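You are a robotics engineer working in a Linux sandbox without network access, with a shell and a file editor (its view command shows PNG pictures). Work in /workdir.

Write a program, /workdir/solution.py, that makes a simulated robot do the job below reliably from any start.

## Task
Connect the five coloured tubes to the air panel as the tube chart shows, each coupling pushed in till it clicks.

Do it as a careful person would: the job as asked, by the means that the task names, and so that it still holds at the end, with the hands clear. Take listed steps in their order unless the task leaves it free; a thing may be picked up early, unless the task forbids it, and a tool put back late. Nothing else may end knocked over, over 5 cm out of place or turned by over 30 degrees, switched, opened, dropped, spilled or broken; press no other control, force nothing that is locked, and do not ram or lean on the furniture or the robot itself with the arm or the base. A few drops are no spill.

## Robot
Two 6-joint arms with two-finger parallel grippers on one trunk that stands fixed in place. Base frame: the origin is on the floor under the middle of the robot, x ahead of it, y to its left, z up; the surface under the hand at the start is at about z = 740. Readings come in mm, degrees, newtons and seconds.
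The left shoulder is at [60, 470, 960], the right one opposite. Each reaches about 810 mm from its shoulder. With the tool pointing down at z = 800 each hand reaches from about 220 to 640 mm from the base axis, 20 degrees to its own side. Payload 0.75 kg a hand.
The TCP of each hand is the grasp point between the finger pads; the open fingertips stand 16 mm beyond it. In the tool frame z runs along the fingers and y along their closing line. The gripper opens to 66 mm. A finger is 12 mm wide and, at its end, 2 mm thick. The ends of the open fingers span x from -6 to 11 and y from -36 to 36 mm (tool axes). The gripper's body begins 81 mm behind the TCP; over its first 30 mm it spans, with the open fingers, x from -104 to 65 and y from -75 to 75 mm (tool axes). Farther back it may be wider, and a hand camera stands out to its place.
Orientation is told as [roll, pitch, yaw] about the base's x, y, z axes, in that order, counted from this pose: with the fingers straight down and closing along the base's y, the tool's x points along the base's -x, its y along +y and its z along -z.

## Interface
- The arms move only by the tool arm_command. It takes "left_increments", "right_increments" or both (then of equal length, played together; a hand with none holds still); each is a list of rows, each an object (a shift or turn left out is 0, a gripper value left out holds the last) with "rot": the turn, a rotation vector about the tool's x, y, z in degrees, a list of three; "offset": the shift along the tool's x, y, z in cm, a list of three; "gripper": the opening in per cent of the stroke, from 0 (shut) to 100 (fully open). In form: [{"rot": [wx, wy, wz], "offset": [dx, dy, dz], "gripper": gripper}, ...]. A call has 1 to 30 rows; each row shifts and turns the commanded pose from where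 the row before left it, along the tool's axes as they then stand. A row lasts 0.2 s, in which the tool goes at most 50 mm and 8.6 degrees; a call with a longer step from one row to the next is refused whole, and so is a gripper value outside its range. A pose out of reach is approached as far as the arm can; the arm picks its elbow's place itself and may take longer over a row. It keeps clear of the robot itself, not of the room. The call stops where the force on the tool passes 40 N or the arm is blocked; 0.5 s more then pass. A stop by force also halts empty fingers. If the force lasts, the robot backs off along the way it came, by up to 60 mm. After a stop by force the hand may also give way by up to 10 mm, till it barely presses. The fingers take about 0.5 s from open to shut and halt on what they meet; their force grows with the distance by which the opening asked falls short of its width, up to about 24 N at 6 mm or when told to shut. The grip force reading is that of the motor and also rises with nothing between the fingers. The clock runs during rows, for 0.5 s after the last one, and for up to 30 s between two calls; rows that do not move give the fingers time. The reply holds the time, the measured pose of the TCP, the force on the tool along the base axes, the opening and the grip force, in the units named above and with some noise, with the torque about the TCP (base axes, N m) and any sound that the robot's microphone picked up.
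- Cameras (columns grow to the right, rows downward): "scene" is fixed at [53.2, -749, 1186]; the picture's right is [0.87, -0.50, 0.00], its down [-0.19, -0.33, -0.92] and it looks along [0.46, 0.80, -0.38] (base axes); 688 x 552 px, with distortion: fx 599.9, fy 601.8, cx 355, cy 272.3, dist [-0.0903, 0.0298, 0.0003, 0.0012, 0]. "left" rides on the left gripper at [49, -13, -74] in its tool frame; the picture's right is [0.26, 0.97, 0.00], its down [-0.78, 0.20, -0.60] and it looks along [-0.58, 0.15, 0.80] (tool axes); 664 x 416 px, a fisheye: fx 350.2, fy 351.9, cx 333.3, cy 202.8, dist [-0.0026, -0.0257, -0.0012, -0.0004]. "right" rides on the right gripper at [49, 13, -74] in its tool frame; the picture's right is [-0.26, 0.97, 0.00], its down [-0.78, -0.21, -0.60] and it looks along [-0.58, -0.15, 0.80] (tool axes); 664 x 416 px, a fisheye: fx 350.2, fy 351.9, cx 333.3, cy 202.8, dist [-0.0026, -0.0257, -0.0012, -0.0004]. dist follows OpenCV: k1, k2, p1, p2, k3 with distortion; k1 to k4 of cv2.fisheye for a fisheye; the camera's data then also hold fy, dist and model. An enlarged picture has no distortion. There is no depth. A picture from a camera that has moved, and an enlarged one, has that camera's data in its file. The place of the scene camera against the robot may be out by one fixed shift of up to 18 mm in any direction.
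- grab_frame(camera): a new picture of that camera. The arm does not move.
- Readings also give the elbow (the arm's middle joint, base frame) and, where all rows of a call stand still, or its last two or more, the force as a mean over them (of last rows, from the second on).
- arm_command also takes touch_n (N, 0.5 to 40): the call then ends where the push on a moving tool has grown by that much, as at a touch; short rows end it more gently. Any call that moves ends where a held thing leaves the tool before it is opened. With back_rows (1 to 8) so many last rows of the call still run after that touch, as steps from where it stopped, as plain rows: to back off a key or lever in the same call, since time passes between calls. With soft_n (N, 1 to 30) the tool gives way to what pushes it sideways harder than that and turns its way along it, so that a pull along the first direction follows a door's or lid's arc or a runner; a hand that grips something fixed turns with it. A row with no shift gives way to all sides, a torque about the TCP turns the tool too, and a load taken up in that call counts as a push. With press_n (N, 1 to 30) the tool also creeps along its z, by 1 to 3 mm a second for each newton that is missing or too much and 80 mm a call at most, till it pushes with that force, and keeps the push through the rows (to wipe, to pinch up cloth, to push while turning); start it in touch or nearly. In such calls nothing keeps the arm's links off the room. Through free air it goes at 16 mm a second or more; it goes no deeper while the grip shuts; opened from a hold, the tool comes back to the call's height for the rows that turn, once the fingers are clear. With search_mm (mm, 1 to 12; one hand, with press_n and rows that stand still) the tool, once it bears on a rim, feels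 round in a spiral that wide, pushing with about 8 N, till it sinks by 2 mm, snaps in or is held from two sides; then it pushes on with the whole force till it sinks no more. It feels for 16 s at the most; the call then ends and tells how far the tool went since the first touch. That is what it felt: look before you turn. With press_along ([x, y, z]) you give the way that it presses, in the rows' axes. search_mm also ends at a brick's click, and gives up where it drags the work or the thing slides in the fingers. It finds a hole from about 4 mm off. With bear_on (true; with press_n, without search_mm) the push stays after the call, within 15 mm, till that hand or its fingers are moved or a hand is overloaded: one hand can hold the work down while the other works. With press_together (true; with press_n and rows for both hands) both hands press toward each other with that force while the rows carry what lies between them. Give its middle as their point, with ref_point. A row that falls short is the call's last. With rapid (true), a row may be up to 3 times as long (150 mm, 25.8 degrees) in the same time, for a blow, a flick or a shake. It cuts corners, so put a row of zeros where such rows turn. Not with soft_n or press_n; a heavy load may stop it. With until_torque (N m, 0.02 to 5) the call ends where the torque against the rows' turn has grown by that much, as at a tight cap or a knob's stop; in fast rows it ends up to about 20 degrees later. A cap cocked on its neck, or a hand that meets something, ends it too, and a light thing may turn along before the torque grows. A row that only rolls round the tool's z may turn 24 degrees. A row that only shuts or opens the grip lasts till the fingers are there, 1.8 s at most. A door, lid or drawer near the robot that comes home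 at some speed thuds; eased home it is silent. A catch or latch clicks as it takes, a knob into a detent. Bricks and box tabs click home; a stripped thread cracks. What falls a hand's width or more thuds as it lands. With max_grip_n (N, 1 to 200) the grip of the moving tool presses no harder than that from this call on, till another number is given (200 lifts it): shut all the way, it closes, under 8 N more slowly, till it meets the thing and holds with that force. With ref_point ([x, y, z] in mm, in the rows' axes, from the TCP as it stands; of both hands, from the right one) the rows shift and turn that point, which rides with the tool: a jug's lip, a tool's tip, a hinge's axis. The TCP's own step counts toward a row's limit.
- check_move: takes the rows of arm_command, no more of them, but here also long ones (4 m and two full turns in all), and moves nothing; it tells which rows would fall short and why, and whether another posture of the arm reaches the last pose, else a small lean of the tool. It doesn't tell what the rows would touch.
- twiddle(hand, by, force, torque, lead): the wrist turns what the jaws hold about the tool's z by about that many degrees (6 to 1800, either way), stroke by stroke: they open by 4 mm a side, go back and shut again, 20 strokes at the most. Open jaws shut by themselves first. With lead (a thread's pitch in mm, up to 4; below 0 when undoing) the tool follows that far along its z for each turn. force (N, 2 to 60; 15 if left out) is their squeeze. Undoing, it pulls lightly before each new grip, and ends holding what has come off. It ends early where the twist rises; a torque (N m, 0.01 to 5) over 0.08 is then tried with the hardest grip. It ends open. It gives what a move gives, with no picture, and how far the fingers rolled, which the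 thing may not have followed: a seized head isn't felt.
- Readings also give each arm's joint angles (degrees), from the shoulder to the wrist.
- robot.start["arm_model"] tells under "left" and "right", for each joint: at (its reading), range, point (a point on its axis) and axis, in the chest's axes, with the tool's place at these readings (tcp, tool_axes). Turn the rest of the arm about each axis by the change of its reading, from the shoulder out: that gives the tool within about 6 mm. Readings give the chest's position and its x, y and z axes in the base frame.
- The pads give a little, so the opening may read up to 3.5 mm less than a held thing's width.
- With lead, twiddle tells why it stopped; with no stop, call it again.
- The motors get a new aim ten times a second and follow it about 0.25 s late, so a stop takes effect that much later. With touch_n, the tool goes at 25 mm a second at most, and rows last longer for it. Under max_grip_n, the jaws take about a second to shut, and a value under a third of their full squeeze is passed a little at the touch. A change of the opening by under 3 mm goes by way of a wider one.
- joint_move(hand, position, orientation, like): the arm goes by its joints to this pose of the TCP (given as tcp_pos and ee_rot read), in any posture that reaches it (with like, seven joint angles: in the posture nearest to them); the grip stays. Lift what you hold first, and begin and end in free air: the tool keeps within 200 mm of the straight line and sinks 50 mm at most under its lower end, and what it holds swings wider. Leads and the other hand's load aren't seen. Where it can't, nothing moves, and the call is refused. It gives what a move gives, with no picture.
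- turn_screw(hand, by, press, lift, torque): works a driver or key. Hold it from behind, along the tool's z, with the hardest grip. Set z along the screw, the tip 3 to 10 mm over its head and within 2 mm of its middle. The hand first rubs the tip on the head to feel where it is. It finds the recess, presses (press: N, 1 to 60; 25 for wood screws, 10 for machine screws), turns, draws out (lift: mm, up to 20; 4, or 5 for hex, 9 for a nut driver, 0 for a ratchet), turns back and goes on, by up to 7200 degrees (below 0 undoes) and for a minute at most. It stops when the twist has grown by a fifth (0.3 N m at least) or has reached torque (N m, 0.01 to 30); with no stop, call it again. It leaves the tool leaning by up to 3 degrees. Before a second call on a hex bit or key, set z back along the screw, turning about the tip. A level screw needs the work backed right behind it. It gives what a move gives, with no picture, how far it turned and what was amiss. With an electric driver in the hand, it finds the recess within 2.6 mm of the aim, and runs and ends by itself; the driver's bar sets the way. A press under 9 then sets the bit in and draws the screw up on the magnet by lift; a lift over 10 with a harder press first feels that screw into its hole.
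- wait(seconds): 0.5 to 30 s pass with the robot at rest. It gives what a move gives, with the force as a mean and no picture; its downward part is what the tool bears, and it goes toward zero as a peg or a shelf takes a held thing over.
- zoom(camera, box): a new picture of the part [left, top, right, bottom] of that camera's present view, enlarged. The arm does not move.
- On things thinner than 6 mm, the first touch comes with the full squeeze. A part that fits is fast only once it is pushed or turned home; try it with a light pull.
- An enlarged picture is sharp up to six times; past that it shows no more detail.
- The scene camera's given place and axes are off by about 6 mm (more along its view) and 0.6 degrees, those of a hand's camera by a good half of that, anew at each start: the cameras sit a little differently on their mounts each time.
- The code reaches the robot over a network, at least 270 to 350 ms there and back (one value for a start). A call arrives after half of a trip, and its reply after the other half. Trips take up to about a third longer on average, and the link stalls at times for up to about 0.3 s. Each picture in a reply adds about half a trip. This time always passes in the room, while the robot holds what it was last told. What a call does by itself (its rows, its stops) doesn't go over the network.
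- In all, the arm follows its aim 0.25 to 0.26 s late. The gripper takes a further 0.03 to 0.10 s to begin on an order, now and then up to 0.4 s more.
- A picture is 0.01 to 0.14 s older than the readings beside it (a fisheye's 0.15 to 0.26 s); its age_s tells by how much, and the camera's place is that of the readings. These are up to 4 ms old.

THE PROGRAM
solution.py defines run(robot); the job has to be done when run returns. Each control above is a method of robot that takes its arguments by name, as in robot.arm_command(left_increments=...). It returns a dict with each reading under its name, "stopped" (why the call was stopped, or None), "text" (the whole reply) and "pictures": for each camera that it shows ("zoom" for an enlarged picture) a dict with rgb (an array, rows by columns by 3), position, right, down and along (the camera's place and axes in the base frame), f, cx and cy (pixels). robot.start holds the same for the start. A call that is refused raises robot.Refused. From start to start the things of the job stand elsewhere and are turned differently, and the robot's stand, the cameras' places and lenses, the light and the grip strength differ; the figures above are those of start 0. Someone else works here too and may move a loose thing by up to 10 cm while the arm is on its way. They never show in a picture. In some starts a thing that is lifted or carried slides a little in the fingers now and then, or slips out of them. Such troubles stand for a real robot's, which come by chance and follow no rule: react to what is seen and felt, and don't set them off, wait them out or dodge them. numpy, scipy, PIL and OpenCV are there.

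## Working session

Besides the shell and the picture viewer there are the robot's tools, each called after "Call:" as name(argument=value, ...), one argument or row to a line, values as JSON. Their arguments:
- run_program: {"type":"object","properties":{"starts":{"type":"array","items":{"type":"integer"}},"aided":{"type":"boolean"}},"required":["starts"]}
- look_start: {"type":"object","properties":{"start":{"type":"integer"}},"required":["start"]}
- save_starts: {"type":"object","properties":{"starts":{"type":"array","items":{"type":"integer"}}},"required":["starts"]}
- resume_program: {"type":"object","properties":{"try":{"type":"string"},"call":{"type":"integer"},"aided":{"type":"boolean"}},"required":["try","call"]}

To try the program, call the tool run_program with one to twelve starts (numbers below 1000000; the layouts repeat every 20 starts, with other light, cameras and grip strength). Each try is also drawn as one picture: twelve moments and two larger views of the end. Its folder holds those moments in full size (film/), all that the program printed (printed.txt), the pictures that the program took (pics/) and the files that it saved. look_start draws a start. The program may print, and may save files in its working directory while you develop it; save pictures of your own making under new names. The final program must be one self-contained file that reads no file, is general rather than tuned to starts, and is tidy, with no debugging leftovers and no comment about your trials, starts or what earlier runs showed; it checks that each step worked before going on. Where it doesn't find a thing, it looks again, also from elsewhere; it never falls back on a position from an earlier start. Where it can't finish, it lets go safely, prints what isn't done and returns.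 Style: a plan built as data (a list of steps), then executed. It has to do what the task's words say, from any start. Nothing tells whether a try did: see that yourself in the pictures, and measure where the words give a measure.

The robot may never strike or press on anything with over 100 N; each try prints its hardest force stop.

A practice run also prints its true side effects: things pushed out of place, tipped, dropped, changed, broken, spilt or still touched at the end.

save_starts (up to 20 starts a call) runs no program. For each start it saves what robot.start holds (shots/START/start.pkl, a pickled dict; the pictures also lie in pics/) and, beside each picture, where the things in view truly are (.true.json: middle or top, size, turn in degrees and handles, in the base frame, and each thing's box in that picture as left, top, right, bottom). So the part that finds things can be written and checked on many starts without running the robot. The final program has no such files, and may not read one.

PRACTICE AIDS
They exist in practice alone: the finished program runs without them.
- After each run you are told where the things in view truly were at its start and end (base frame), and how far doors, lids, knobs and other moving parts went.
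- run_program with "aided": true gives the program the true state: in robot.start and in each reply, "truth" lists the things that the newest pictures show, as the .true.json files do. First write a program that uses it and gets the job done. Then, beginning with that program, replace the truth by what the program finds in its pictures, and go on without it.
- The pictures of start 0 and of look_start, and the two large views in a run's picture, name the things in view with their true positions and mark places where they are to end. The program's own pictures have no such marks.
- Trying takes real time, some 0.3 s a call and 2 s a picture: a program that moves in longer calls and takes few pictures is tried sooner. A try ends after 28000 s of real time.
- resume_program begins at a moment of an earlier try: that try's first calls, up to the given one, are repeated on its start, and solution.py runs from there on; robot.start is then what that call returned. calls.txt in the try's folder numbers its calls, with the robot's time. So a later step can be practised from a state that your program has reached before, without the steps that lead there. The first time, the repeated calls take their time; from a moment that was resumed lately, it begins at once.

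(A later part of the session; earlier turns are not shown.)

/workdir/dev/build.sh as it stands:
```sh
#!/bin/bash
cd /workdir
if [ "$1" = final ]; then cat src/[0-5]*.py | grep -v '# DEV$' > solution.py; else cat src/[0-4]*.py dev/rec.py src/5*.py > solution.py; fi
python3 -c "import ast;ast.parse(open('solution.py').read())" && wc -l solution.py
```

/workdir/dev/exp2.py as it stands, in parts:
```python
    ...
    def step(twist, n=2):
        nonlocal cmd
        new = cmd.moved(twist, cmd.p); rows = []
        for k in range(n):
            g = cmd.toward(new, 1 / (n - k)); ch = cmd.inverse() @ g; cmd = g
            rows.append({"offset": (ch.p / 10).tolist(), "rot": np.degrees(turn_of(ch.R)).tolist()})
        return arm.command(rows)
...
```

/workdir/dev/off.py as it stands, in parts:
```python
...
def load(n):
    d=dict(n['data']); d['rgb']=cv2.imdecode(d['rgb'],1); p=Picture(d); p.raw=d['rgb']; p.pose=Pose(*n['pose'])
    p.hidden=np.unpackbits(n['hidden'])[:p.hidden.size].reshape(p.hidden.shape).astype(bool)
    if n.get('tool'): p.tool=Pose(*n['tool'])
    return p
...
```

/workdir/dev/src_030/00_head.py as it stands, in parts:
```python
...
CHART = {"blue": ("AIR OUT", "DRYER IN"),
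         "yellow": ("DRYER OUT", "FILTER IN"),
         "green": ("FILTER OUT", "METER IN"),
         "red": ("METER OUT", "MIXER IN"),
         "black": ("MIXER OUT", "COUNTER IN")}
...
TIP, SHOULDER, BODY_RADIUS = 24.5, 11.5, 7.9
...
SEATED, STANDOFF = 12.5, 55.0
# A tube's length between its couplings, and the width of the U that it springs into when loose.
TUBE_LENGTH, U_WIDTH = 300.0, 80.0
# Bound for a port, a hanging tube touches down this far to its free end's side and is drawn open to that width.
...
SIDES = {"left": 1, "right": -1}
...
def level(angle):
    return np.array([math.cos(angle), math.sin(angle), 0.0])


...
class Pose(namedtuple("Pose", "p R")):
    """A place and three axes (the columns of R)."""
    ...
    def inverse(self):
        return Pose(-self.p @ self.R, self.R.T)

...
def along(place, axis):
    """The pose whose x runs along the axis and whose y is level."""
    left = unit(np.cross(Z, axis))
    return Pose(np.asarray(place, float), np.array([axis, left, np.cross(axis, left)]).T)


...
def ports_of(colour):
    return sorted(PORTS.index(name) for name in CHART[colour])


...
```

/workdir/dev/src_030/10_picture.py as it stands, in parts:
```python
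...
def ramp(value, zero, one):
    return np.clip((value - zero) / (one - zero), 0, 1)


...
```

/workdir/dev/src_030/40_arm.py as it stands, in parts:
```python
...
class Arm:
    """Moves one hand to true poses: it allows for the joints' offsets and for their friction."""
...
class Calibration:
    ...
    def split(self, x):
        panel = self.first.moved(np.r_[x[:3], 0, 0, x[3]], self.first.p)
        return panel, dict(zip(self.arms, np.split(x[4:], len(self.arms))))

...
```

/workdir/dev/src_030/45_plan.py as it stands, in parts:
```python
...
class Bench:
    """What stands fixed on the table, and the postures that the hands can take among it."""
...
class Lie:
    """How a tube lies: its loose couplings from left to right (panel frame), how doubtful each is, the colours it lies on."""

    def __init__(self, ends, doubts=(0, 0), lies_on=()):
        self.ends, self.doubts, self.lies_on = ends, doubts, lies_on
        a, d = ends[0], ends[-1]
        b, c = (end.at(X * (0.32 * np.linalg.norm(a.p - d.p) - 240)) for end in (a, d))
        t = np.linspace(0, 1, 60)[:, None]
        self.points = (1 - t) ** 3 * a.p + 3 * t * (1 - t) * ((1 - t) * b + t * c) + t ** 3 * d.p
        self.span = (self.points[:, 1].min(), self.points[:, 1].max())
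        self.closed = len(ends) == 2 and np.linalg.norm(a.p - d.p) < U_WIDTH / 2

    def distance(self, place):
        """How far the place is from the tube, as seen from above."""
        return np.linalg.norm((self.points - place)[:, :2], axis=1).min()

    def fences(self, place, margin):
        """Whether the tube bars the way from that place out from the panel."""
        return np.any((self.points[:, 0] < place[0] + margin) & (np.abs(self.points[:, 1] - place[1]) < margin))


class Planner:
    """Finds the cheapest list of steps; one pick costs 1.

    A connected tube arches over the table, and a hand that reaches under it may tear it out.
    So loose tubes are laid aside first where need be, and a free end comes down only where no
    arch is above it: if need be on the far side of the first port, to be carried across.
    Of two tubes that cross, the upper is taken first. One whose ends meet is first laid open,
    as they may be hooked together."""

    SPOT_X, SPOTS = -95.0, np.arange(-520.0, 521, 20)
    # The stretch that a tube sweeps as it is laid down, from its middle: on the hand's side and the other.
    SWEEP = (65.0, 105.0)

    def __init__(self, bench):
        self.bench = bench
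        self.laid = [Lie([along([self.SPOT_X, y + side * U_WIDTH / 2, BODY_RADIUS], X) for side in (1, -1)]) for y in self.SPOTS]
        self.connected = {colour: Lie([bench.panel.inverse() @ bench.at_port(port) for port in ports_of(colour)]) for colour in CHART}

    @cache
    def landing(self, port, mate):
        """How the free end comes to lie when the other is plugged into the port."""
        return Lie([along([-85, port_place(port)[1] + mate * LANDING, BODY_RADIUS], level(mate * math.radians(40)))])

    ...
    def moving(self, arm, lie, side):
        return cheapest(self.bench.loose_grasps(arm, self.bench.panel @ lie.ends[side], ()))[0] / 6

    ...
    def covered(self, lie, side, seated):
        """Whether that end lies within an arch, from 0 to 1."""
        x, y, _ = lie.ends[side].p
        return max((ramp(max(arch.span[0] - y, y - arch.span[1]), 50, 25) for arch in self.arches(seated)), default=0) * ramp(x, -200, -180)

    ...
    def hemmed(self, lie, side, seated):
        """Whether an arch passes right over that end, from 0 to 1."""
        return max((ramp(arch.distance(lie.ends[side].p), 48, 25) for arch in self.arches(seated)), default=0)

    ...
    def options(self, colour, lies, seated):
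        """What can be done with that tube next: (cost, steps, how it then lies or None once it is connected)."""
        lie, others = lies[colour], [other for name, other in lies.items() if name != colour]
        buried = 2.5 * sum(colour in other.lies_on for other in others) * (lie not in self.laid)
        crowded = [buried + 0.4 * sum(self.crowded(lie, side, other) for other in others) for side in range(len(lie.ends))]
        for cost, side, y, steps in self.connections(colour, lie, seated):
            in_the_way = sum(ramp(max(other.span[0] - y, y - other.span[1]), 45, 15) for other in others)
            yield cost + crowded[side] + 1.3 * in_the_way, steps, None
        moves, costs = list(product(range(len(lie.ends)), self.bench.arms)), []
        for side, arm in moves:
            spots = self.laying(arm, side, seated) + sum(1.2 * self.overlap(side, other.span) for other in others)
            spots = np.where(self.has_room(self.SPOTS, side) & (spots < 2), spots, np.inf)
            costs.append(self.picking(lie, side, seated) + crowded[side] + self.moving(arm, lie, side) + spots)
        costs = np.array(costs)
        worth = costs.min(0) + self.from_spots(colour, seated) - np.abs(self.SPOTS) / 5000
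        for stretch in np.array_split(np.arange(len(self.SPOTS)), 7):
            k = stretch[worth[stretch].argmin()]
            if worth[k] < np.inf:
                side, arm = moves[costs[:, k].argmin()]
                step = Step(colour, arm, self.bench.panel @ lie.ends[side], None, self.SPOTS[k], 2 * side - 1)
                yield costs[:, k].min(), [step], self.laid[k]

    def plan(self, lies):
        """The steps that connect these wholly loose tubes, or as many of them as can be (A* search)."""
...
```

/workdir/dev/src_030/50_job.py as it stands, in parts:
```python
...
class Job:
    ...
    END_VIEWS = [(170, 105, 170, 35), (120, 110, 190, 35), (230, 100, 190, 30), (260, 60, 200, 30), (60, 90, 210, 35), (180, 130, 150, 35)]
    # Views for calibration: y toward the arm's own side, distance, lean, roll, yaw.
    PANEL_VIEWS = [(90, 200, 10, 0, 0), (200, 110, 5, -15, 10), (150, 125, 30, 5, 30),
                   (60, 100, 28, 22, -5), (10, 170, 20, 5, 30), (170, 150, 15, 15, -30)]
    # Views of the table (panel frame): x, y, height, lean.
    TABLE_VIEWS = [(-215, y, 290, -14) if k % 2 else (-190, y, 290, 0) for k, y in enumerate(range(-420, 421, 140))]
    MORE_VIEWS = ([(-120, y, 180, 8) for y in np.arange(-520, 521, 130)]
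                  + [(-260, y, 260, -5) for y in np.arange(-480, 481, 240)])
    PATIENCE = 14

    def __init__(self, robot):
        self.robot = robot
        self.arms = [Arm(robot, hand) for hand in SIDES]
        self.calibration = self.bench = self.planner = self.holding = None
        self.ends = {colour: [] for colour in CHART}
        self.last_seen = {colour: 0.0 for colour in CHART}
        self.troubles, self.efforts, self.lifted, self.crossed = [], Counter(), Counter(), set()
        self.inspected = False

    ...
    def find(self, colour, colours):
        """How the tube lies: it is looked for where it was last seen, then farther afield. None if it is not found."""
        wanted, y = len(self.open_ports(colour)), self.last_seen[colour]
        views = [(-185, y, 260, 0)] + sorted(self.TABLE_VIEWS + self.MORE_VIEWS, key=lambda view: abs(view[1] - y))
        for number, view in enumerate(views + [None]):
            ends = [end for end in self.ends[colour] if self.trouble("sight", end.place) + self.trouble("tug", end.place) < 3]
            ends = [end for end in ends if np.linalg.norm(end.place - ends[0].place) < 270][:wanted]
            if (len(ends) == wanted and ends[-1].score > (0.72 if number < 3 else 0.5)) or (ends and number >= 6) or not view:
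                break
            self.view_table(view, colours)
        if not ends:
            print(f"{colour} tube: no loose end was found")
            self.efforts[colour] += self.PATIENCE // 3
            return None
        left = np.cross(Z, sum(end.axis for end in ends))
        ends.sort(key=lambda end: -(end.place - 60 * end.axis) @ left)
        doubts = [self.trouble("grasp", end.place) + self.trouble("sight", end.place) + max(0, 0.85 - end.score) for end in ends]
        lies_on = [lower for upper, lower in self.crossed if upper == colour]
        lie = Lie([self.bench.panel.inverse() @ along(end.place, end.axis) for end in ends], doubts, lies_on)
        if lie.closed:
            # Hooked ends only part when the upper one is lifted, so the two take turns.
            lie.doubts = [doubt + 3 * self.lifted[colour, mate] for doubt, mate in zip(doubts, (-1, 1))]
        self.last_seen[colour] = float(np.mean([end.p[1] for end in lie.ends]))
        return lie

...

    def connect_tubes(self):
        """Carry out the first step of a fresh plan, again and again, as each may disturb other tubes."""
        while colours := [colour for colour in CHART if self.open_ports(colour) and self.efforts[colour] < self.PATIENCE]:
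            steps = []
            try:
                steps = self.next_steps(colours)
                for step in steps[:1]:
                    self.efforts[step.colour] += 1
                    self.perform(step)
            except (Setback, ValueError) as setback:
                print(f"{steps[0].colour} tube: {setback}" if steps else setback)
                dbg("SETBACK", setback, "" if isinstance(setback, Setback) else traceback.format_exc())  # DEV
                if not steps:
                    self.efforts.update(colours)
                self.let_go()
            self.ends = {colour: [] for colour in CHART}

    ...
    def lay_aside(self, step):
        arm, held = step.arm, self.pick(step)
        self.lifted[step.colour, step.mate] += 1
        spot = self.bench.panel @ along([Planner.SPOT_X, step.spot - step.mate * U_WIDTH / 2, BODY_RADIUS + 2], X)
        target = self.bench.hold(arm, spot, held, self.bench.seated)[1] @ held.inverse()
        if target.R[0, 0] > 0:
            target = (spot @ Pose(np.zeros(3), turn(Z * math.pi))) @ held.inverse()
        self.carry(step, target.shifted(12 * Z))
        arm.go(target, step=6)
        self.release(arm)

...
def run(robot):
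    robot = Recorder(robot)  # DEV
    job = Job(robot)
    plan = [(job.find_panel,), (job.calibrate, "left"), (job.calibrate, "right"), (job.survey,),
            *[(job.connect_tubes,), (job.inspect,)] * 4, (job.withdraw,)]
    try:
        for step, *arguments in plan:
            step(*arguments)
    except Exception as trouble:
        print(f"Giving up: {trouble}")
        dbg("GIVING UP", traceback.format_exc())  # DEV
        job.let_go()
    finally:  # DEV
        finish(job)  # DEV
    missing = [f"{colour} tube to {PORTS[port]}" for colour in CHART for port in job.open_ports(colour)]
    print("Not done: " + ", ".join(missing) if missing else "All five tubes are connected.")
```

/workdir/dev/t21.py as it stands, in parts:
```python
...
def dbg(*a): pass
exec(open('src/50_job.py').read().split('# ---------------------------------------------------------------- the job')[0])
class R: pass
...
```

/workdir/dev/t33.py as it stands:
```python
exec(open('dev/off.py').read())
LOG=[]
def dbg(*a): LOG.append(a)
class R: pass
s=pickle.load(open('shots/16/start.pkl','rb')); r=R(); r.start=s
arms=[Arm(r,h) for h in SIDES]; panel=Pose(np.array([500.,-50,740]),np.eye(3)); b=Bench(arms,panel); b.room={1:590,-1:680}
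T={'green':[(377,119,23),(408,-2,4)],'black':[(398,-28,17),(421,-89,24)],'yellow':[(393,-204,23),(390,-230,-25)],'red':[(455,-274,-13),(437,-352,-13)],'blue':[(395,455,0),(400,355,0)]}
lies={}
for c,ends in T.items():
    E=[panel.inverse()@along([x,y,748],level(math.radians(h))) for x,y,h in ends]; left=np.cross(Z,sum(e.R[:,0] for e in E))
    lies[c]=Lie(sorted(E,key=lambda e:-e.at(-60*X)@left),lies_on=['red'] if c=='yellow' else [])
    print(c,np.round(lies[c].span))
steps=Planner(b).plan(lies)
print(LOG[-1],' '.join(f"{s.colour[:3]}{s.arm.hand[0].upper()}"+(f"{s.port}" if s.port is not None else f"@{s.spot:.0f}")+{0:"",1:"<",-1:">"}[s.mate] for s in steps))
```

```bash
cd /workdir && ls runs | sed 's/_start.*//' | uniq -c | tail -14 | tr '\n' ';'; cat > dev/t34.py <<'E'
import re,glob,sys,numpy as np,collections
rows=[]
for f in sorted(sum([glob.glob(f'runs/{p}_*/dbg.txt') for p in sys.argv[1:]],[])):
    pend={}
    for l in open(f):
        m=re.search(r'MOVE (\w+) (\w+) \[([^\]]*)\] (-?\d+) port (\w+) spot (\S+) mate (-?\d)',l)
        if m:
            c,h,p,hd,port,spot,mate=m.groups(); cur=c; pend.pop(c,None)
            if port=='None': pend[c]=[float(spot),int(mate),h,False]
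        if 'SETBACK' in l or 'TUG' in l: pend.pop(cur,None)
        if 'width' in l and 'squeeze' in l and cur in pend: pend[cur][3]=True
        m=re.search(r'see (\w+) (.*)',l)
        if m and m[1] in pend and pend[m[1]][3]:
            ends=[(np.array(a.split(),float),int(b),float(s)) for a,b,s in re.findall(r'\[([^\]]*)\] (-?\d+)d s([\d.]+)',m[2])]
            ends=[e for e in ends if e[2]>0.75]
            if len(ends)>=2:
                spot,mate,h,_=pend.pop(m[1]); hand=spot-mate*40
                a,b=sorted(ends[:2],key=lambda e:abs(e[0][1]-hand))
                rows.append((a[0][0],mate*(a[0][1]-hand),mate*a[1],b[0][0],mate*(b[0][1]-hand),mate*b[1],f[5:].split('/')[0],m[1],spot,mate,h))
A=np.array([r[:6] for r in rows]); np.set_printoptions(precision=0,suppress=True)
print(len(A)); print('held x,y,head; free x,y,head')
for q in (0,5,25,50,75,95,100): print(q,np.percentile(A,q,axis=0))
for key in sorted({(r[10],r[9]) for r in rows}):
    B=np.array([r[:6] for r in rows if (r[10],r[9])==key]); print(key,len(B),np.median(B,0),B.std(0))
E
python3 dev/t34.py 020 021 022 023 026 027 028 029; echo; python3 dev/t34.py 029
```

```text
      8 018;      8 019;      8 020;      6 021;     10 022;      3 023;     10 024;     10 025;      4 026;      2 027;      5 028;      9 029;     10 030;     10 031;107
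held x,y,head; free x,y,head
0 [ -98.  -10.   -5. -135.  -38.  -52.]
5 [ -97.   -5.   -3. -119.   66.   -1.]
25 [ -95.   -2.   -1. -100.   98.    8.]
50 [-94.  -1.   0. -97. 104.  11.]
75 [-93.   1.   1. -94. 109.  13.]
95 [-91.   3.   5. -90. 114.  20.]
100 [-89.   7.   8. -85. 129.  23.]
('left', -1) 28 [-92.  -1.  -1. -94. 102.  10.] [2. 2. 2. 6. 6. 3.]
('left', 1) 11 [ -94.    1.    0. -101.  109.   14.] [1. 2. 2. 8. 7. 4.]
('right', -1) 24 [-94.   0.  -0. -98. 104.  11.] [ 2.  3.  2.  5. 42. 19.]
('right', 1) 44 [-94.  -1.   0. -96. 102.  12.] [ 2.  3.  3. 11. 15.  7.]

29
held x,y,head; free x,y,head
0 [ -97.   -6.   -5. -127.  -36.  -48.]
5 [ -96.   -5.   -3. -114.   75.    1.]
25 [ -95.   -1.   -1. -100.   99.    8.]
50 [-94.  -1.  -1. -98. 102.  11.]
75 [-92.   1.   1. -93. 108.  13.]
95 [-89.   2.   4. -90. 114.  18.]
100 [-89.   2.   4. -90. 114.  23.]
('left', -1) 7 [-93.   0.  -1. -95. 100.  11.] [2. 1. 1. 3. 4. 3.]
('left', 1) 3 [-95.   1.   0. -99. 111.  14.] [0. 0. 2. 8. 4. 4.]
('right', -1) 7 [-93.  -1.  -1. -98. 101.   9.] [ 2.  2.  2.  3. 49. 21.]
('right', 1) 12 [ -94.   -1.    0. -100.  102.   12.] [ 2.  2.  2. 10. 13.  6.]
```

```bash
cd /workdir && python3 - <<'E'
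import re
def sub(f,a,b):
    s=open(f).read(); assert s.count(a)==1,(f,a,s.count(a)); open(f,'w').write(s.replace(a,b))
sub('src/00_head.py','''springs into when loose.
TUBE_LENGTH, U_WIDTH = 300.0, 80.0''','''springs into when laid down.
TUBE_LENGTH, U_WIDTH = 300.0, 104.0''')
sub('src/45_plan.py','''    """How a tube lies: its loose couplings from left to right (panel frame), how doubtful each is, the colours it lies on."""

    def __init__(self, ends, doubts=(0, 0), lies_on=()):
        self.ends, self.doubts, self.lies_on = ends, doubts, lies_on
''','''    """How a tube lies.

    ends: its loose couplings from left to right (panel frame); doubts: an extra cost for picking each;
    lies_on: the colours that it crosses over; been_at: the spots where it was laid down before."""

    def __init__(self, ends, doubts=(0, 0), lies_on=(), been_at=()):
        self.ends, self.doubts, self.lies_on, self.been_at = ends, doubts, lies_on, been_at
''')
sub('src/45_plan.py','< U_WIDTH / 2\n','< 0.4 * U_WIDTH\n')
sub('src/45_plan.py','SWEEP = (65.0, 105.0)','SWEEP = (77.0, 93.0)')
sub('src/45_plan.py','''    as they may be hooked together."""''','''    as they may be hooked together. Each time that a tube is laid aside, doing so again costs more."""''')
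sub('src/45_plan.py','''        moves, costs = list(product(range(len(lie.ends)), self.bench.arms)), []
''','''        moves, costs = list(product(range(len(lie.ends)), self.bench.arms)), []
        again = sum(0.3 + 2 * ramp(np.abs(self.SPOTS - spot), 70, 30) for spot in lie.been_at)
''')
sub('src/45_plan.py','self.moving(arm, lie, side) + spots)','self.moving(arm, lie, side) + spots + again)')
sub('src/50_job.py','''    PATIENCE = 14

''','''
''')
sub('src/50_job.py','''        self.troubles, self.efforts, self.lifted, self.crossed = [], Counter(), Counter(), set()
''','''        self.laid_aside = {colour: [] for colour in CHART}
        self.troubles, self.efforts, self.crossed = [], Counter(), set()
''')
sub('src/50_job.py','self.efforts[colour] += self.PATIENCE // 3','self.efforts[colour] += 4')
sub('src/50_job.py','''        lie = Lie([self.bench.panel.inverse() @ along(end.place, end.axis) for end in ends], doubts, lies_on)
''','''        been_at, mates = ([getattr(step, field) for step in self.laid_aside[colour]] for field in ("spot", "mate"))
        lie = Lie([self.bench.panel.inverse() @ along(end.place, end.axis) for end in ends], doubts, lies_on, been_at)
''')
sub('src/50_job.py','''        been_at, mates = ([getattr(step, field) for step in self.laid_aside[colour]] for field in ("spot", "mate"))
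''','''        been_at, mates = [step.spot for step in self.laid_aside[colour]], [step.mate for step in self.laid_aside[colour]]
''')
sub('src/50_job.py','3 * self.lifted[colour, mate]','3 * mates.count(mate)')
sub('src/50_job.py','self.lifted[step.colour, step.mate] += 1','self.laid_aside[step.colour].append(step)')
sub('src/50_job.py','''    def connect_tubes(self):
        """Carry out the first step of a fresh plan, again and again, as each may disturb other tubes."""''','''    def connect_tubes(self, patience):
        """Carry out the first step of a fresh plan, again and again, as each may disturb other tubes.

        A tube is left alone once it has taken that many efforts in all."""''')
sub('src/50_job.py','self.efforts[colour] < self.PATIENCE]','self.efforts[colour] < patience]')
sub('src/50_job.py','''    plan = [(job.find_panel,), (job.calibrate, "left"), (job.calibrate, "right"), (job.survey,),
            *[(job.connect_tubes,), (job.inspect,)] * 4, (job.withdraw,)]
''','''    plan = [(job.find_panel,), (job.calibrate, "left"), (job.calibrate, "right"), (job.survey,)]
    for patience in (14, 18, 22, 26):
        plan += [(job.connect_tubes, patience), (job.inspect,)]
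    plan += [(job.withdraw,)]
''')
E
grep -n "lifted\|PATIENCE\|U_WIDTH" src/*.py dev/rec.py; grep -n "def ramp" -A4 src/*.py; nproc; python3 dev/t33.py; python3 - <<'E'
import pickle,numpy as np
L=pickle.load(open('/workdir/dev/layouts.pkl','rb'))
for S in range(20):
    p=np.array(L[S]['panel'][0]); print(S,p.round(),{c[:3]:(np.mean([e[0] for e in ends],0)-p)[:2].round().astype(int).tolist() for c,ends in L[S]['ends'].items()})
E
```

```text
src/00_head.py:41:TUBE_LENGTH, U_WIDTH = 300.0, 104.0
src/45_plan.py:98:        self.closed = len(ends) == 2 and np.linalg.norm(a.p - d.p) < 0.4 * U_WIDTH
src/45_plan.py:124:        self.laid = [Lie([along([self.SPOT_X, y + side * U_WIDTH / 2, BODY_RADIUS], X) for side in (1, -1)]) for y in self.SPOTS]
src/50_job.py:185:            # Hooked ends only part when the upper one is lifted, so the two take turns.
src/50_job.py:318:        """Bring the hand to the target. A tube with both ends loose is lifted clear of all the others."""
src/50_job.py:330:        self.last_seen[step.colour] = float(panel.local(target.p)[1] + step.mate * (U_WIDTH / 2 if step.port is None else LANDING))
src/50_job.py:343:                    self.last_seen[self.holding.colour] = float(y + self.holding.mate * U_WIDTH / 2)
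src/50_job.py:355:        spot = self.bench.panel @ along([Planner.SPOT_X, step.spot - step.mate * U_WIDTH / 2, BODY_RADIUS + 2], X)
src/10_picture.py:86:def ramp(value, zero, one):
src/10_picture.py-87-    return np.clip((value - zero) / (one - zero), 0, 1)
src/10_picture.py-88-
src/10_picture.py-89-
src/10_picture.py-90-def disc(radius):
2
green [ 46. 169.]
black [-77.  22.]
yellow [-183. -147.]
red [-302. -209.]
blue [405. 505.]
('    plan', 0, np.float64(10.327029479919736), 1153) yelR@140< redR@-520< blaR9< blaR6 greR7< greR4 redR8> redR5 yelL3< yelL1 bluL2< bluL0
0 [538. -62. 740.] {'blu': [-50, 150], 'yel': [-142, -34], 'gre': [-50, 336], 'red': [-119, -266], 'bla': [-42, -64]}
1 [540. -35. 740.] {'blu': [-126, 110], 'yel': [-52, -162], 'gre': [-63, 194], 'red': [-118, -314], 'bla': [-59, -41]}
2 [552. -48. 740.] {'blu': [-154, 102], 'yel': [-98, -165], 'gre': [-91, 254], 'red': [-74, -330], 'bla': [-56, 76]}
3 [550. -55. 740.] {'blu': [-62, 158], 'yel': [-72, -166], 'gre': [-102, 307], 'red': [-54, -350], 'bla': [-112, 0]}
4 [542.  25. 740.] {'blu': [-74, 93], 'yel': [-88, -142], 'gre': [-156, 275], 'red': [-82, -288], 'bla': [-58, -25]}
5 [482. -85. 740.] {'blu': [-80, 128], 'yel': [-109, -143], 'gre': [-102, 249], 'red': [-62, -304], 'bla': [-71, -14]}
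6 [540.  50. 740.] {'blu': [-160, 61], 'yel': [-77, -124], 'gre': [-62, 320], 'red': [-156, -176], 'bla': [-56, 76]}
7 [ 548. -125.  740.] {'blu': [-70, 202], 'yel': [-74, -131], 'gre': [-46, 338], 'red': [-184, -165], 'bla': [-60, 50]}
8 [478. -75. 740.] {'blu': [-76, 180], 'yel': [-49, -146], 'gre': [-111, 328], 'red': [-146, -313], 'bla': [-40, -22]}
9 [562. -82. 740.] {'blu': [-90, 162], 'yel': [-106, -176], 'gre': [-30, 328], 'red': [-105, -356], 'bla': [-64, -58]}
10 [530. -95. 740.] {'blu': [-84, 153], 'yel': [-106, -56], 'gre': [-32, 279], 'red': [-82, -328], 'bla': [-48, 10]}
11 [558.  30. 740.] {'blu': [-82, 142], 'yel': [-64, -70], 'gre': [-78, 304], 'red': [-128, -227], 'bla': [-120, -18]}
12 [522.   5. 740.] {'blu': [-34, 131], 'yel': [-40, -152], 'gre': [-2, 354], 'red': [-2, -365], 'bla': [-67, -6]}
13 [505. -35. 740.] {'blu': [-141, 34], 'yel': [-94, -160], 'gre': [-98, 296], 'red': [-123, -343], 'bla': [-64, 20]}
14 [550.  19. 740.] {'blu': [-172, 13], 'yel': [-65, -136], 'gre': [-48, 285], 'red': [-22, -361], 'bla': [-110, -16]}
15 [498.  10. 740.] {'blu': [-94, 122], 'yel': [-76, -165], 'gre': [-120, 290], 'red': [-81, -324], 'bla': [-98, -80]}
16 [492. -22. 740.] {'blu': [-98, 118], 'yel': [-101, -195], 'gre': [-28, 276], 'red': [-46, -291], 'bla': [-83, -36]}
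17 [538. -96. 740.] {'blu': [-53, 144], 'yel': [-97, -147], 'gre': [-99, 280], 'red': [-144, -277], 'bla': [-89, -14]}
18 [ 540. -165.  740.] {'blu': [-74, 196], 'yel': [-126, -128], 'gre': [-10, 377], 'red': [-128, -300], 'bla': [-55, -42]}
19 [485. -15. 740.] {'blu': [-84, 196], 'yel': [-112, -98], 'gre': [-40, 370], 'red': [-48, -287], 'bla': [-53, 12]}
```

```bash
cd /workdir && cat > dev/t35.py <<'E'
import glob,sys,pickle,time
SRC,first,last=sys.argv[1],int(sys.argv[2]),int(sys.argv[3])
for _f in sorted(glob.glob(f'/workdir/{SRC}/[0-4]*.py')): exec(open(_f).read())
def dbg(*a): pass
class R: pass
L=pickle.load(open('dev/layouts.pkl','rb'))
HOME={'blue':(140,50),'yellow':(-135,45),'green':(305,45),'red':(-300,55),'black':(-10,50)}
def show(s): return f"{s.colour[:3]}{s.arm.hand[0].upper()}"+(f"{s.port}" if s.port is not None else f"@{s.spot:.0f}")+{0:"",1:"<",-1:">"}[s.mate]
def end(x,y,h): return along([x,y,BODY_RADIUS],level(math.radians(h)))
for seed in range(first,last):
    g=np.random.default_rng(seed); S=seed%20
    r=R(); r.start=pickle.load(open(f'shots/{S}/start.pkl','rb'))
    arms=[Arm(r,h) for h in SIDES]
    panel=Pose(np.array([g.choice([500,550,550]),g.choice([-150,-100,-100,-50,-50,0,50]),740.]),np.eye(3)); b=Bench(arms,panel)
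    b.room={1:540-panel.p[1],-1:670+panel.p[1]}; P=Planner(b); ends={}; on={c:[] for c in CHART}
    for c,(m,s) in HOME.items():
        mid=np.array([g.uniform(-170,-45),g.normal(m,s),0]); h=g.uniform(-35,35); left=level(math.radians(h+90))
        w,t=(13,-24) if g.random()<0.06 else (40,0)
        ends[c]=[end(*(mid+k*w*left)[:2],h+k*t) for k in (1,-1)]
    for a,c in permutations(CHART,2):
        if a not in on[c] and min(Lie(ends[a]).distance(p) for p in Lie(ends[c]).points)<4 and g.random()<0.7: on[a].append(c)
    been={c:[] for c in CHART}; log=[]; worst=0; bad=0
    while ends and len(log)<25:
        lies={c:Lie(e,(0,0),on[c],*([been[c]] if 'been_at' in Lie.__init__.__code__.co_varnames else [])) for c,e in ends.items()}
        t=time.time(); steps=P.plan(lies); worst=max(worst,time.time()-t)
        if not steps: log.append('STUCK'); break
        s=steps[0]; log.append(show(s))
        on={c:[] if c==s.colour else [k for k in v if k!=s.colour] for c,v in on.items()}
        if s.port is None:
            y=s.spot-s.mate*U_WIDTH/2; been[s.colour].append(s.spot)
            ends[s.colour]=[end(g.normal(-94,2),g.normal(y,2),g.normal(0,2)),end(g.normal(-97,8),y+s.mate*g.normal(104,10),s.mate*g.normal(11,5))][::-s.mate]
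        else:
            free=P.landing(s.port,s.mate); side=int(s.mate>0)
            flags='h'*int(P.hemmed(free,0,b.seated)>0.3)+'c'*int(P.covered(lies[s.colour],side,b.seated)>0.5)+'o'*int(any(o.span[0]-15<free.ends[0].p[1]<o.span[1]+15 for c,o in lies.items() if c!=s.colour))
            log[-1]+=f"({flags})" if flags else ''
            b.seated|=set(ports_of(s.colour)); del ends[s.colour]
    print(seed,len(log),max(map(len,been.values())),f"{worst:.0f}s",' '.join(log),flush=True)
E
(OMP_NUM_THREADS=1 timeout 560 python3 dev/t35.py src 0 400 > v/new.txt 2>&1 &  OMP_NUM_THREADS=1 timeout 560 python3 dev/t35.py dev/src_030 0 400 > v/old.txt 2>&1; wait)
cat > dev/t36.py <<'E'
import sys,collections,numpy as np,re
for f in sys.argv[1:]:
    R=[l.split() for l in open(f) if l[0].isdigit()]
    print(f,len(R),'moves',np.mean([int(r[1]) for r in R]).round(2),sorted(collections.Counter(int(r[1]) for r in R).items()),'max asides',sorted(collections.Counter(int(r[2]) for r in R).items()),'worst',max(int(r[3][:-1]) for r in R),
      'flags',collections.Counter(''.join(re.findall(r'\((\w+)\)',' '.join(sum(R,[]))))),'stuck',sum('STUCK' in r for r in R))
E
python3 dev/t36.py v/old.txt v/new.txt; tail -3 v/new.txt
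```

```text
v/old.txt 85 moves 7.66 [(6, 12), (7, 18), (8, 44), (9, 9), (10, 2)] max asides [(1, 80), (2, 4), (3, 1)] worst 12 flags Counter({'o': 1}) stuck 0
v/new.txt 94 moves 7.68 [(6, 12), (7, 20), (8, 49), (9, 12), (10, 1)] max asides [(1, 91), (2, 3)] worst 13 flags Counter({'o': 1}) stuck 0
91 8 1 4s bluL0> blaR@-320> yelR@20> yelL1> greL@-20> greR7< blaR6> redR8>
92 8 1 4s bluL@440< yelR@120< blaR6> greL@20> yelL3< bluL2< greR7< redR8>
93 6 1 3s blaR@-520< bluL0> yelL1> redR8< greL4> blaR9>
```

```bash
cd /workdir && dev/build.sh
```

```text
1844 solution.py
```

Call:
run_program(
  starts=[100536,55656,89319,100515,176,196,161,167],
  aided=true,
)

```text
start 100536: the program ran to its end; ended at 997 s after 606 calls; force stops 0; side effects: none; picture: runs/032_start100536/film.png
truly, at the start (base frame, mm): blue tube middle [293.0, 91.0, 744.0]; blue coupling middle [393.0, 135.0, 748.0], turned -87.0 degrees; blue coupling middle [396.0, 55.0, 748.0], turned -87.0 degrees; yellow tube middle [296.0, -216.0, 749.0]; yellow coupling middle [393.0, -204.0, 750.0], turned 113.0 degrees; yellow coupling middle [390.0, -230.0, 749.0], turned 65.0 degrees; green tube middle [371.0, 291.0, 744.0]; green coupling middle [480.0, 290.0, 748.0], turned -112.0 degrees; green coupling middle [450.0, 216.0, 748.0], turned -112.0 degrees; red tube middle [348.0, -290.0, 744.0]; red coupling middle [455.0, -274.0, 748.0], turned -103.0 degrees; red coupling middle [437.0, -352.0, 748.0], turned -103.0 degrees; black tube middle [315.0, -94.0, 744.0]; black coupling middle [398.0, -28.0, 748.0], turned -73.0 degrees; black coupling middle [421.0, -89.0, 748.0], turned -66.0 degrees; tube chart middle [736.0, 34.0, 903.0], turned -89.0 degrees
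truly, at the end (base frame, mm): blue tube middle [389.0, 143.0, 767.0]; blue coupling middle [488.0, 198.0, 780.0], turned -90.0 degrees; blue coupling middle [488.0, 88.0, 780.0], turned -90.0 degrees; yellow tube middle [402.0, 80.0, 778.0]; yellow coupling middle [488.0, 142.0, 780.0], turned 92.0 degrees; yellow coupling middle [488.0, 33.0, 780.0], turned 88.0 degrees; green tube middle [393.0, -104.0, 768.0]; green coupling middle [488.0, -23.0, 780.0], turned -89.0 degrees; green coupling middle [487.0, -187.0, 780.0], turned -91.0 degrees; red tube middle [392.0, -160.0, 771.0]; red coupling middle [488.0, -78.0, 780.0], turned -89.0 degrees; red coupling middle [487.0, -242.0, 780.0], turned -91.0 degrees; black tube middle [402.0, -216.0, 772.0]; black coupling middle [488.0, -297.0, 780.0], turned -92.0 degrees; black coupling middle [487.0, -133.0, 780.0], turned -88.0 degrees
blue tube: clicked into AIR OUT
blue tube: clicked into DRYER IN
yellow tube: the coupling has slid too far in the fingers
yellow tube: clicked into DRYER OUT
yellow tube: clicked into FILTER IN
green tube: clicked into FILTER OUT
green tube: clicked into METER IN
red tube: clicked into METER OUT
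red tube: clicked into MIXER IN
black tube: clicked into COUNTER IN
black tube: clicked into MIXER OUT
All five tubes are connected.

start 55656: the program ran to its end; ended at 936 s after 590 calls; force stops 0; side effects: none; picture: runs/032_start55656/film.png
truly, at the start (base frame, mm): blue tube middle [293.0, 91.0, 744.0]; blue coupling middle [393.0, 135.0, 748.0], turned -88.0 degrees; blue coupling middle [396.0, 55.0, 748.0], turned -87.0 degrees; yellow tube middle [296.0, -216.0, 749.0]; yellow coupling middle [393.0, -205.0, 750.0], turned 113.0 degrees; yellow coupling middle [390.0, -230.0, 749.0], turned 65.0 degrees; green tube middle [371.0, 291.0, 744.0]; green coupling middle [480.0, 290.0, 748.0], turned -112.0 degrees; green coupling middle [450.0, 216.0, 748.0], turned -112.0 degrees; red tube middle [348.0, -291.0, 744.0]; red coupling middle [455.0, -275.0, 748.0], turned -103.0 degrees; red coupling middle [437.0, -352.0, 748.0], turned -103.0 degrees; black tube middle [315.0, -94.0, 744.0]; black coupling middle [398.0, -28.0, 748.0], turned -73.0 degrees; black coupling middle [421.0, -89.0, 748.0], turned -66.0 degrees; tube chart middle [736.0, 34.0, 903.0], turned -89.0 degrees
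truly, at the end (base frame, mm): blue tube middle [388.0, 142.0, 769.0]; blue coupling middle [488.0, 197.0, 780.0], turned -90.0 degrees; blue coupling middle [488.0, 87.0, 780.0], turned -90.0 degrees; yellow tube middle [388.0, 87.0, 775.0]; yellow coupling middle [488.0, 32.0, 780.0], turned 90.0 degrees; yellow coupling middle [488.0, 142.0, 780.0], turned 90.0 degrees; green tube middle [393.0, -104.0, 767.0]; green coupling middle [488.0, -23.0, 780.0], turned -89.0 degrees; green coupling middle [488.0, -187.0, 780.0], turned -91.0 degrees; red tube middle [392.0, -160.0, 770.0]; red coupling middle [488.0, -77.0, 780.0], turned -90.0 degrees; red coupling middle [488.0, -242.0, 780.0], turned -91.0 degrees; black tube middle [404.0, -214.0, 772.0]; black coupling middle [487.0, -296.0, 780.0], turned -93.0 degrees; black coupling middle [488.0, -133.0, 780.0], turned -90.0 degrees
blue tube: clicked into AIR OUT
blue tube: clicked into DRYER IN
yellow tube: clicked into DRYER OUT
yellow tube: clicked into FILTER IN
green tube: clicked into FILTER OUT
green tube: clicked into METER IN
red tube: clicked into METER OUT
red tube: clicked into MIXER IN
black tube: clicked into COUNTER IN
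black tube: clicked into MIXER OUT
All five tubes are connected.

start 89319: the program ran to its end; ended at 830 s after 522 calls; force stops 0; side effects: none; picture: runs/032_start89319/film.png
truly, at the start (base frame, mm): blue tube middle [299.0, 187.0, 744.0]; blue coupling middle [403.0, 221.0, 748.0], turned -93.0 degrees; blue coupling middle [398.0, 141.0, 748.0], turned -93.0 degrees; yellow tube middle [295.0, -173.0, 744.0]; yellow coupling middle [366.0, -105.0, 748.0], turned -67.0 degrees; yellow coupling middle [381.0, -121.0, 748.0], turned -39.0 degrees; green tube middle [346.0, 338.0, 744.0]; green coupling middle [439.0, 394.0, 748.0], turned -81.0 degrees; green coupling middle [452.0, 315.0, 748.0], turned -81.0 degrees; red tube middle [338.0, -280.0, 744.0]; red coupling middle [443.0, -266.0, 748.0], turned -105.0 degrees; red coupling middle [431.0, -338.0, 748.0], turned -101.0 degrees; black tube middle [333.0, -21.0, 744.0]; black coupling middle [425.0, 37.0, 748.0], turned -80.0 degrees; black coupling middle [439.0, -42.0, 748.0], turned -80.0 degrees; tube chart middle [731.0, -78.0, 903.0], turned -89.0 degrees
truly, at the end (base frame, mm): blue tube middle [388.0, 192.0, 768.0]; blue coupling middle [488.0, 247.0, 780.0], turned -89.0 degrees; blue coupling middle [488.0, 137.0, 780.0], turned -90.0 degrees; yellow tube middle [388.0, 137.0, 770.0]; yellow coupling middle [488.0, 192.0, 780.0], turned -90.0 degrees; yellow coupling middle [488.0, 82.0, 780.0], turned -89.0 degrees; green tube middle [393.0, -55.0, 768.0]; green coupling middle [488.0, 27.0, 780.0], turned -90.0 degrees; green coupling middle [488.0, -137.0, 780.0], turned -90.0 degrees; red tube middle [393.0, -110.0, 770.0]; red coupling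 middle [488.0, -28.0, 780.0], turned -89.0 degrees; red coupling middle [488.0, -192.0, 780.0], turned -91.0 degrees; black tube middle [404.0, -165.0, 772.0]; black coupling middle [488.0, -247.0, 780.0], turned -93.0 degrees; black coupling middle [488.0, -83.0, 780.0], turned -88.0 degrees
blue tube: clicked into DRYER IN
blue tube: clicked into AIR OUT
yellow tube: clicked into DRYER OUT
yellow tube: clicked into FILTER IN
red tube: clicked into MIXER IN
red tube: clicked into METER OUT
green tube: clicked into FILTER OUT
green tube: clicked into METER IN
black tube: clicked into COUNTER IN
black tube: clicked into MIXER OUT
All five tubes are connected.

start 100515: the program ran to its end; ended at 939 s after 576 calls; force stops 0; side effects: none; picture: runs/032_start100515/film.png
truly, at the start (base frame, mm): blue tube middle [321.0, 74.0, 744.0]; blue coupling middle [380.0, 166.0, 748.0], turned -55.0 degrees; blue coupling middle [428.0, 100.0, 748.0], turned -55.0 degrees; yellow tube middle [337.0, -211.0, 744.0]; yellow coupling middle [399.0, -122.0, 748.0], turned -56.0 degrees; yellow coupling middle [444.0, -188.0, 748.0], turned -56.0 degrees; green tube middle [278.0, 315.0, 744.0]; green coupling middle [384.0, 341.0, 748.0], turned -98.0 degrees; green coupling middle [372.0, 261.0, 748.0], turned -98.0 degrees; red tube middle [316.0, -327.0, 744.0]; red coupling middle [412.0, -275.0, 748.0], turned -83.0 degrees; red coupling middle [421.0, -354.0, 748.0], turned -83.0 degrees; black tube middle [305.0, -76.0, 749.0]; black coupling middle [400.0, -57.0, 750.0], turned 118.0 degrees; black coupling middle [399.0, -83.0, 749.0], turned 69.0 degrees
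truly, at the end (base frame, mm): blue tube middle [388.0, 193.0, 769.0]; blue coupling middle [488.0, 248.0, 780.0], turned -90.0 degrees; blue coupling middle [487.0, 138.0, 780.0], turned -90.0 degrees; yellow tube middle [388.0, 138.0, 770.0]; yellow coupling middle [488.0, 193.0, 780.0], turned -90.0 degrees; yellow coupling middle [488.0, 83.0, 780.0], turned -90.0 degrees; green tube middle [393.0, -55.0, 767.0]; green coupling middle [488.0, 28.0, 780.0], turned -90.0 degrees; green coupling middle [488.0, -137.0, 780.0], turned -90.0 degrees; red tube middle [393.0, -110.0, 770.0]; red coupling middle [488.0, -28.0, 780.0], turned -88.0 degrees; red coupling middle [488.0, -192.0, 780.0], turned -91.0 degrees; black tube middle [403.0, -164.0, 777.0]; black coupling middle [488.0, -83.0, 780.0], turned 92.0 degrees; black coupling middle [488.0, -246.0, 780.0], turned 87.0 degrees
blue tube: clicked into DRYER IN
blue tube: clicked into AIR OUT
yellow tube: clicked into DRYER OUT
yellow tube: clicked into FILTER IN
red tube: clicked into MIXER IN
red tube: clicked into METER OUT
green tube: clicked into FILTER OUT
green tube: another tube is in the fingers' way
green tube: clicked into METER IN
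black tube: holds without a click in COUNTER IN
black tube: may be loose in COUNTER IN
black tube: clicked into COUNTER IN
black tube: clicked into MIXER OUT
All five tubes are connected.

start 176: the program ran to its end; ended at 863 s after 545 calls; force stops 0; side effects: none; picture: runs/032_start176/film.png
truly, at the start (base frame, mm): blue tube middle [293.0, 91.0, 744.0]; blue coupling middle [393.0, 135.0, 748.0], turned -87.0 degrees; blue coupling middle [396.0, 55.0, 748.0], turned -87.0 degrees; yellow tube middle [296.0, -216.0, 749.0]; yellow coupling middle [393.0, -204.0, 750.0], turned 113.0 degrees; yellow coupling middle [390.0, -230.0, 749.0], turned 65.0 degrees; green tube middle [371.0, 291.0, 744.0]; green coupling middle [480.0, 290.0, 748.0], turned -112.0 degrees; green coupling middle [450.0, 216.0, 748.0], turned -112.0 degrees; red tube middle [348.0, -290.0, 744.0]; red coupling middle [455.0, -274.0, 748.0], turned -103.0 degrees; red coupling middle [437.0, -352.0, 748.0], turned -103.0 degrees; black tube middle [315.0, -94.0, 744.0]; black coupling middle [398.0, -28.0, 748.0], turned -73.0 degrees; black coupling middle [421.0, -89.0, 748.0], turned -66.0 degrees
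truly, at the end (base frame, mm): blue tube middle [388.0, 143.0, 769.0]; blue coupling middle [488.0, 198.0, 780.0], turned -90.0 degrees; blue coupling middle [488.0, 88.0, 780.0], turned -90.0 degrees; yellow tube middle [388.0, 87.0, 776.0]; yellow coupling middle [488.0, 33.0, 780.0], turned 90.0 degrees; yellow coupling middle [488.0, 142.0, 780.0], turned 91.0 degrees; green tube middle [393.0, -105.0, 767.0]; green coupling middle [488.0, -23.0, 780.0], turned -89.0 degrees; green coupling middle [488.0, -187.0, 780.0], turned -91.0 degrees; red tube middle [393.0, -159.0, 769.0]; red coupling middle [488.0, -77.0, 780.0], turned -90.0 degrees; red coupling middle [488.0, -242.0, 780.0], turned -91.0 degrees; black tube middle [404.0, -214.0, 772.0]; black coupling middle [488.0, -296.0, 780.0], turned -93.0 degrees; black coupling middle [488.0, -133.0, 780.0], turned -89.0 degrees
blue tube: clicked into DRYER IN
blue tube: clicked into AIR OUT
yellow tube: clicked into DRYER OUT
yellow tube: clicked into FILTER IN
green tube: clicked into FILTER OUT
green tube: clicked into METER IN
red tube: clicked into METER OUT
red tube: clicked into MIXER IN
black tube: clicked into COUNTER IN
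black tube: clicked into MIXER OUT
All five tubes are connected.

start 196: the program ran to its end; ended at 928 s after 571 calls; force stops 0; side effects: none; picture: runs/032_start196/film.png
truly, at the start (base frame, mm): blue tube middle [293.0, 91.0, 744.0]; blue coupling middle [393.0, 135.0, 748.0], turned -88.0 degrees; blue coupling middle [396.0, 55.0, 748.0], turned -87.0 degrees; yellow tube middle [296.0, -216.0, 749.0]; yellow coupling middle [393.0, -205.0, 750.0], turned 113.0 degrees; yellow coupling middle [390.0, -230.0, 749.0], turned 65.0 degrees; green tube middle [371.0, 291.0, 744.0]; green coupling middle [480.0, 290.0, 748.0], turned -112.0 degrees; green coupling middle [450.0, 216.0, 748.0], turned -112.0 degrees; red tube middle [348.0, -291.0, 744.0]; red coupling middle [455.0, -275.0, 748.0], turned -103.0 degrees; red coupling middle [437.0, -352.0, 748.0], turned -103.0 degrees; black tube middle [315.0, -94.0, 744.0]; black coupling middle [398.0, -28.0, 748.0], turned -73.0 degrees; black coupling middle [421.0, -89.0, 748.0], turned -66.0 degrees
truly, at the end (base frame, mm): blue tube middle [388.0, 142.0, 769.0]; blue coupling middle [487.0, 197.0, 780.0], turned -90.0 degrees; blue coupling middle [488.0, 87.0, 780.0], turned -90.0 degrees; yellow tube middle [387.0, 86.0, 776.0]; yellow coupling middle [488.0, 32.0, 780.0], turned 90.0 degrees; yellow coupling middle [487.0, 142.0, 780.0], turned 91.0 degrees; green tube middle [393.0, -104.0, 767.0]; green coupling middle [488.0, -23.0, 780.0], turned -89.0 degrees; green coupling middle [488.0, -187.0, 780.0], turned -91.0 degrees; red tube middle [393.0, -159.0, 770.0]; red coupling middle [488.0, -78.0, 780.0], turned -90.0 degrees; red coupling middle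 [488.0, -242.0, 780.0], turned -91.0 degrees; black tube middle [404.0, -216.0, 772.0]; black coupling middle [488.0, -297.0, 780.0], turned -92.0 degrees; black coupling middle [488.0, -133.0, 780.0], turned -89.0 degrees
blue tube: clicked into AIR OUT
blue tube: clicked into DRYER IN
yellow tube: clicked into DRYER OUT
yellow tube: clicked into FILTER IN
green tube: clicked into FILTER OUT
green tube: clicked into METER IN
red tube: clicked into METER OUT
red tube: clicked into MIXER IN
black tube: clicked into COUNTER IN
black tube: clicked into MIXER OUT
All five tubes are connected.

start 161: the program ran to its end; ended at 930 s after 567 calls; force stops 0; side effects: none; picture: runs/032_start161/film.png
truly, at the start (base frame, mm): blue tube middle [329.0, 20.0, 745.0]; blue coupling middle [389.0, 114.0, 748.0], turned -54.0 degrees; blue coupling middle [438.0, 36.0, 748.0], turned -59.0 degrees; yellow tube middle [388.0, -210.0, 744.0]; yellow coupling middle [483.0, -157.0, 748.0], turned -83.0 degrees; yellow coupling middle [494.0, -237.0, 748.0], turned -82.0 degrees; green tube middle [379.0, 133.0, 744.0]; green coupling middle [467.0, 198.0, 748.0], turned -76.0 degrees; green coupling middle [487.0, 120.0, 748.0], turned -75.0 degrees; red tube middle [333.0, -398.0, 744.0]; red coupling middle [402.0, -314.0, 748.0], turned -61.0 degrees; red coupling middle [441.0, -384.0, 748.0], turned -61.0 degrees; black tube middle [383.0, -99.0, 744.0]; black coupling middle [472.0, -37.0, 748.0], turned -77.0 degrees; black coupling middle [490.0, -115.0, 748.0], turned -77.0 degrees; tube chart middle [777.0, -91.0, 903.0], turned -92.0 degrees
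truly, at the end (base frame, mm): blue tube middle [438.0, 142.0, 770.0]; blue coupling middle [538.0, 197.0, 780.0], turned -89.0 degrees; blue coupling middle [537.0, 87.0, 780.0], turned -90.0 degrees; yellow tube middle [438.0, 87.0, 768.0]; yellow coupling middle [538.0, 143.0, 780.0], turned -90.0 degrees; yellow coupling middle [538.0, 32.0, 780.0], turned -90.0 degrees; green tube middle [443.0, -104.0, 767.0]; green coupling middle [538.0, -23.0, 780.0], turned -89.0 degrees; green coupling middle [537.0, -187.0, 780.0], turned -91.0 degrees; red tube middle [443.0, -161.0, 770.0]; red coupling middle [538.0, -78.0, 780.0], turned -90.0 degrees; red coupling middle [538.0, -242.0, 780.0], turned -90.0 degrees; black tube middle [454.0, -215.0, 772.0]; black coupling middle [538.0, -297.0, 780.0], turned -91.0 degrees; black coupling middle [538.0, -133.0, 780.0], turned -89.0 degrees
yellow tube: clicked into DRYER OUT
yellow tube: clicked into FILTER IN
blue tube: clicked into AIR OUT
blue tube: clicked into DRYER IN
green tube: clicked into METER IN
green tube: clicked into FILTER OUT
red tube: clicked into METER OUT
red tube: clicked into MIXER IN
black tube: clicked into COUNTER IN
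black tube: clicked into MIXER OUT
All five tubes are connected.

start 167: the program ran to its end; ended at 941 s after 563 calls; force stops 0; side effects: none; picture: runs/032_start167/film.png
truly, at the start (base frame, mm): blue tube middle [376.0, 72.0, 744.0]; blue coupling middle [475.0, 118.0, 748.0], turned -87.0 degrees; blue coupling middle [480.0, 38.0, 748.0], turned -87.0 degrees; yellow tube middle [372.0, -263.0, 744.0]; yellow coupling middle [470.0, -216.0, 748.0], turned -86.0 degrees; yellow coupling middle [476.0, -296.0, 748.0], turned -86.0 degrees; green tube middle [402.0, 226.0, 744.0]; green coupling middle [507.0, 252.0, 748.0], turned -98.0 degrees; green coupling middle [497.0, 173.0, 748.0], turned -98.0 degrees; red tube middle [262.0, -283.0, 744.0]; red coupling middle [366.0, -248.0, 748.0], turned -93.0 degrees; red coupling middle [361.0, -332.0, 748.0], turned -95.0 degrees; black tube middle [388.0, -93.0, 744.0]; black coupling middle [480.0, -35.0, 748.0], turned -80.0 degrees; black coupling middle [495.0, -114.0, 748.0], turned -80.0 degrees; tube chart middle [794.0, -98.0, 903.0], turned -89.0 degrees
truly, at the end (base frame, mm): blue tube middle [439.0, 94.0, 768.0]; blue coupling middle [538.0, 148.0, 780.0], turned -90.0 degrees; blue coupling middle [538.0, 38.0, 780.0], turned -90.0 degrees; yellow tube middle [438.0, 39.0, 768.0]; yellow coupling middle [537.0, 93.0, 780.0], turned -91.0 degrees; yellow coupling middle [538.0, -17.0, 780.0], turned -91.0 degrees; green tube middle [443.0, -154.0, 767.0]; green coupling middle [538.0, -73.0, 780.0], turned -89.0 degrees; green coupling middle [538.0, -237.0, 780.0], turned -91.0 degrees; red tube middle [442.0, -209.0, 768.0]; red coupling middle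 [537.0, -127.0, 780.0], turned -90.0 degrees; red coupling middle [538.0, -292.0, 779.0], turned -91.0 degrees; black tube middle [453.0, -265.0, 772.0]; black coupling middle [538.0, -346.0, 780.0], turned -92.0 degrees; black coupling middle [538.0, -183.0, 780.0], turned -88.0 degrees
blue tube: clicked into DRYER IN
blue tube: clicked into AIR OUT
yellow tube: clicked into DRYER OUT
yellow tube: clicked into FILTER IN
green tube: clicked into FILTER OUT
green tube: clicked into METER IN
red tube: clicked into METER OUT
red tube: clicked into MIXER IN
black tube: clicked into COUNTER IN
black tube: clicked into MIXER OUT
All five tubes are connected.
```

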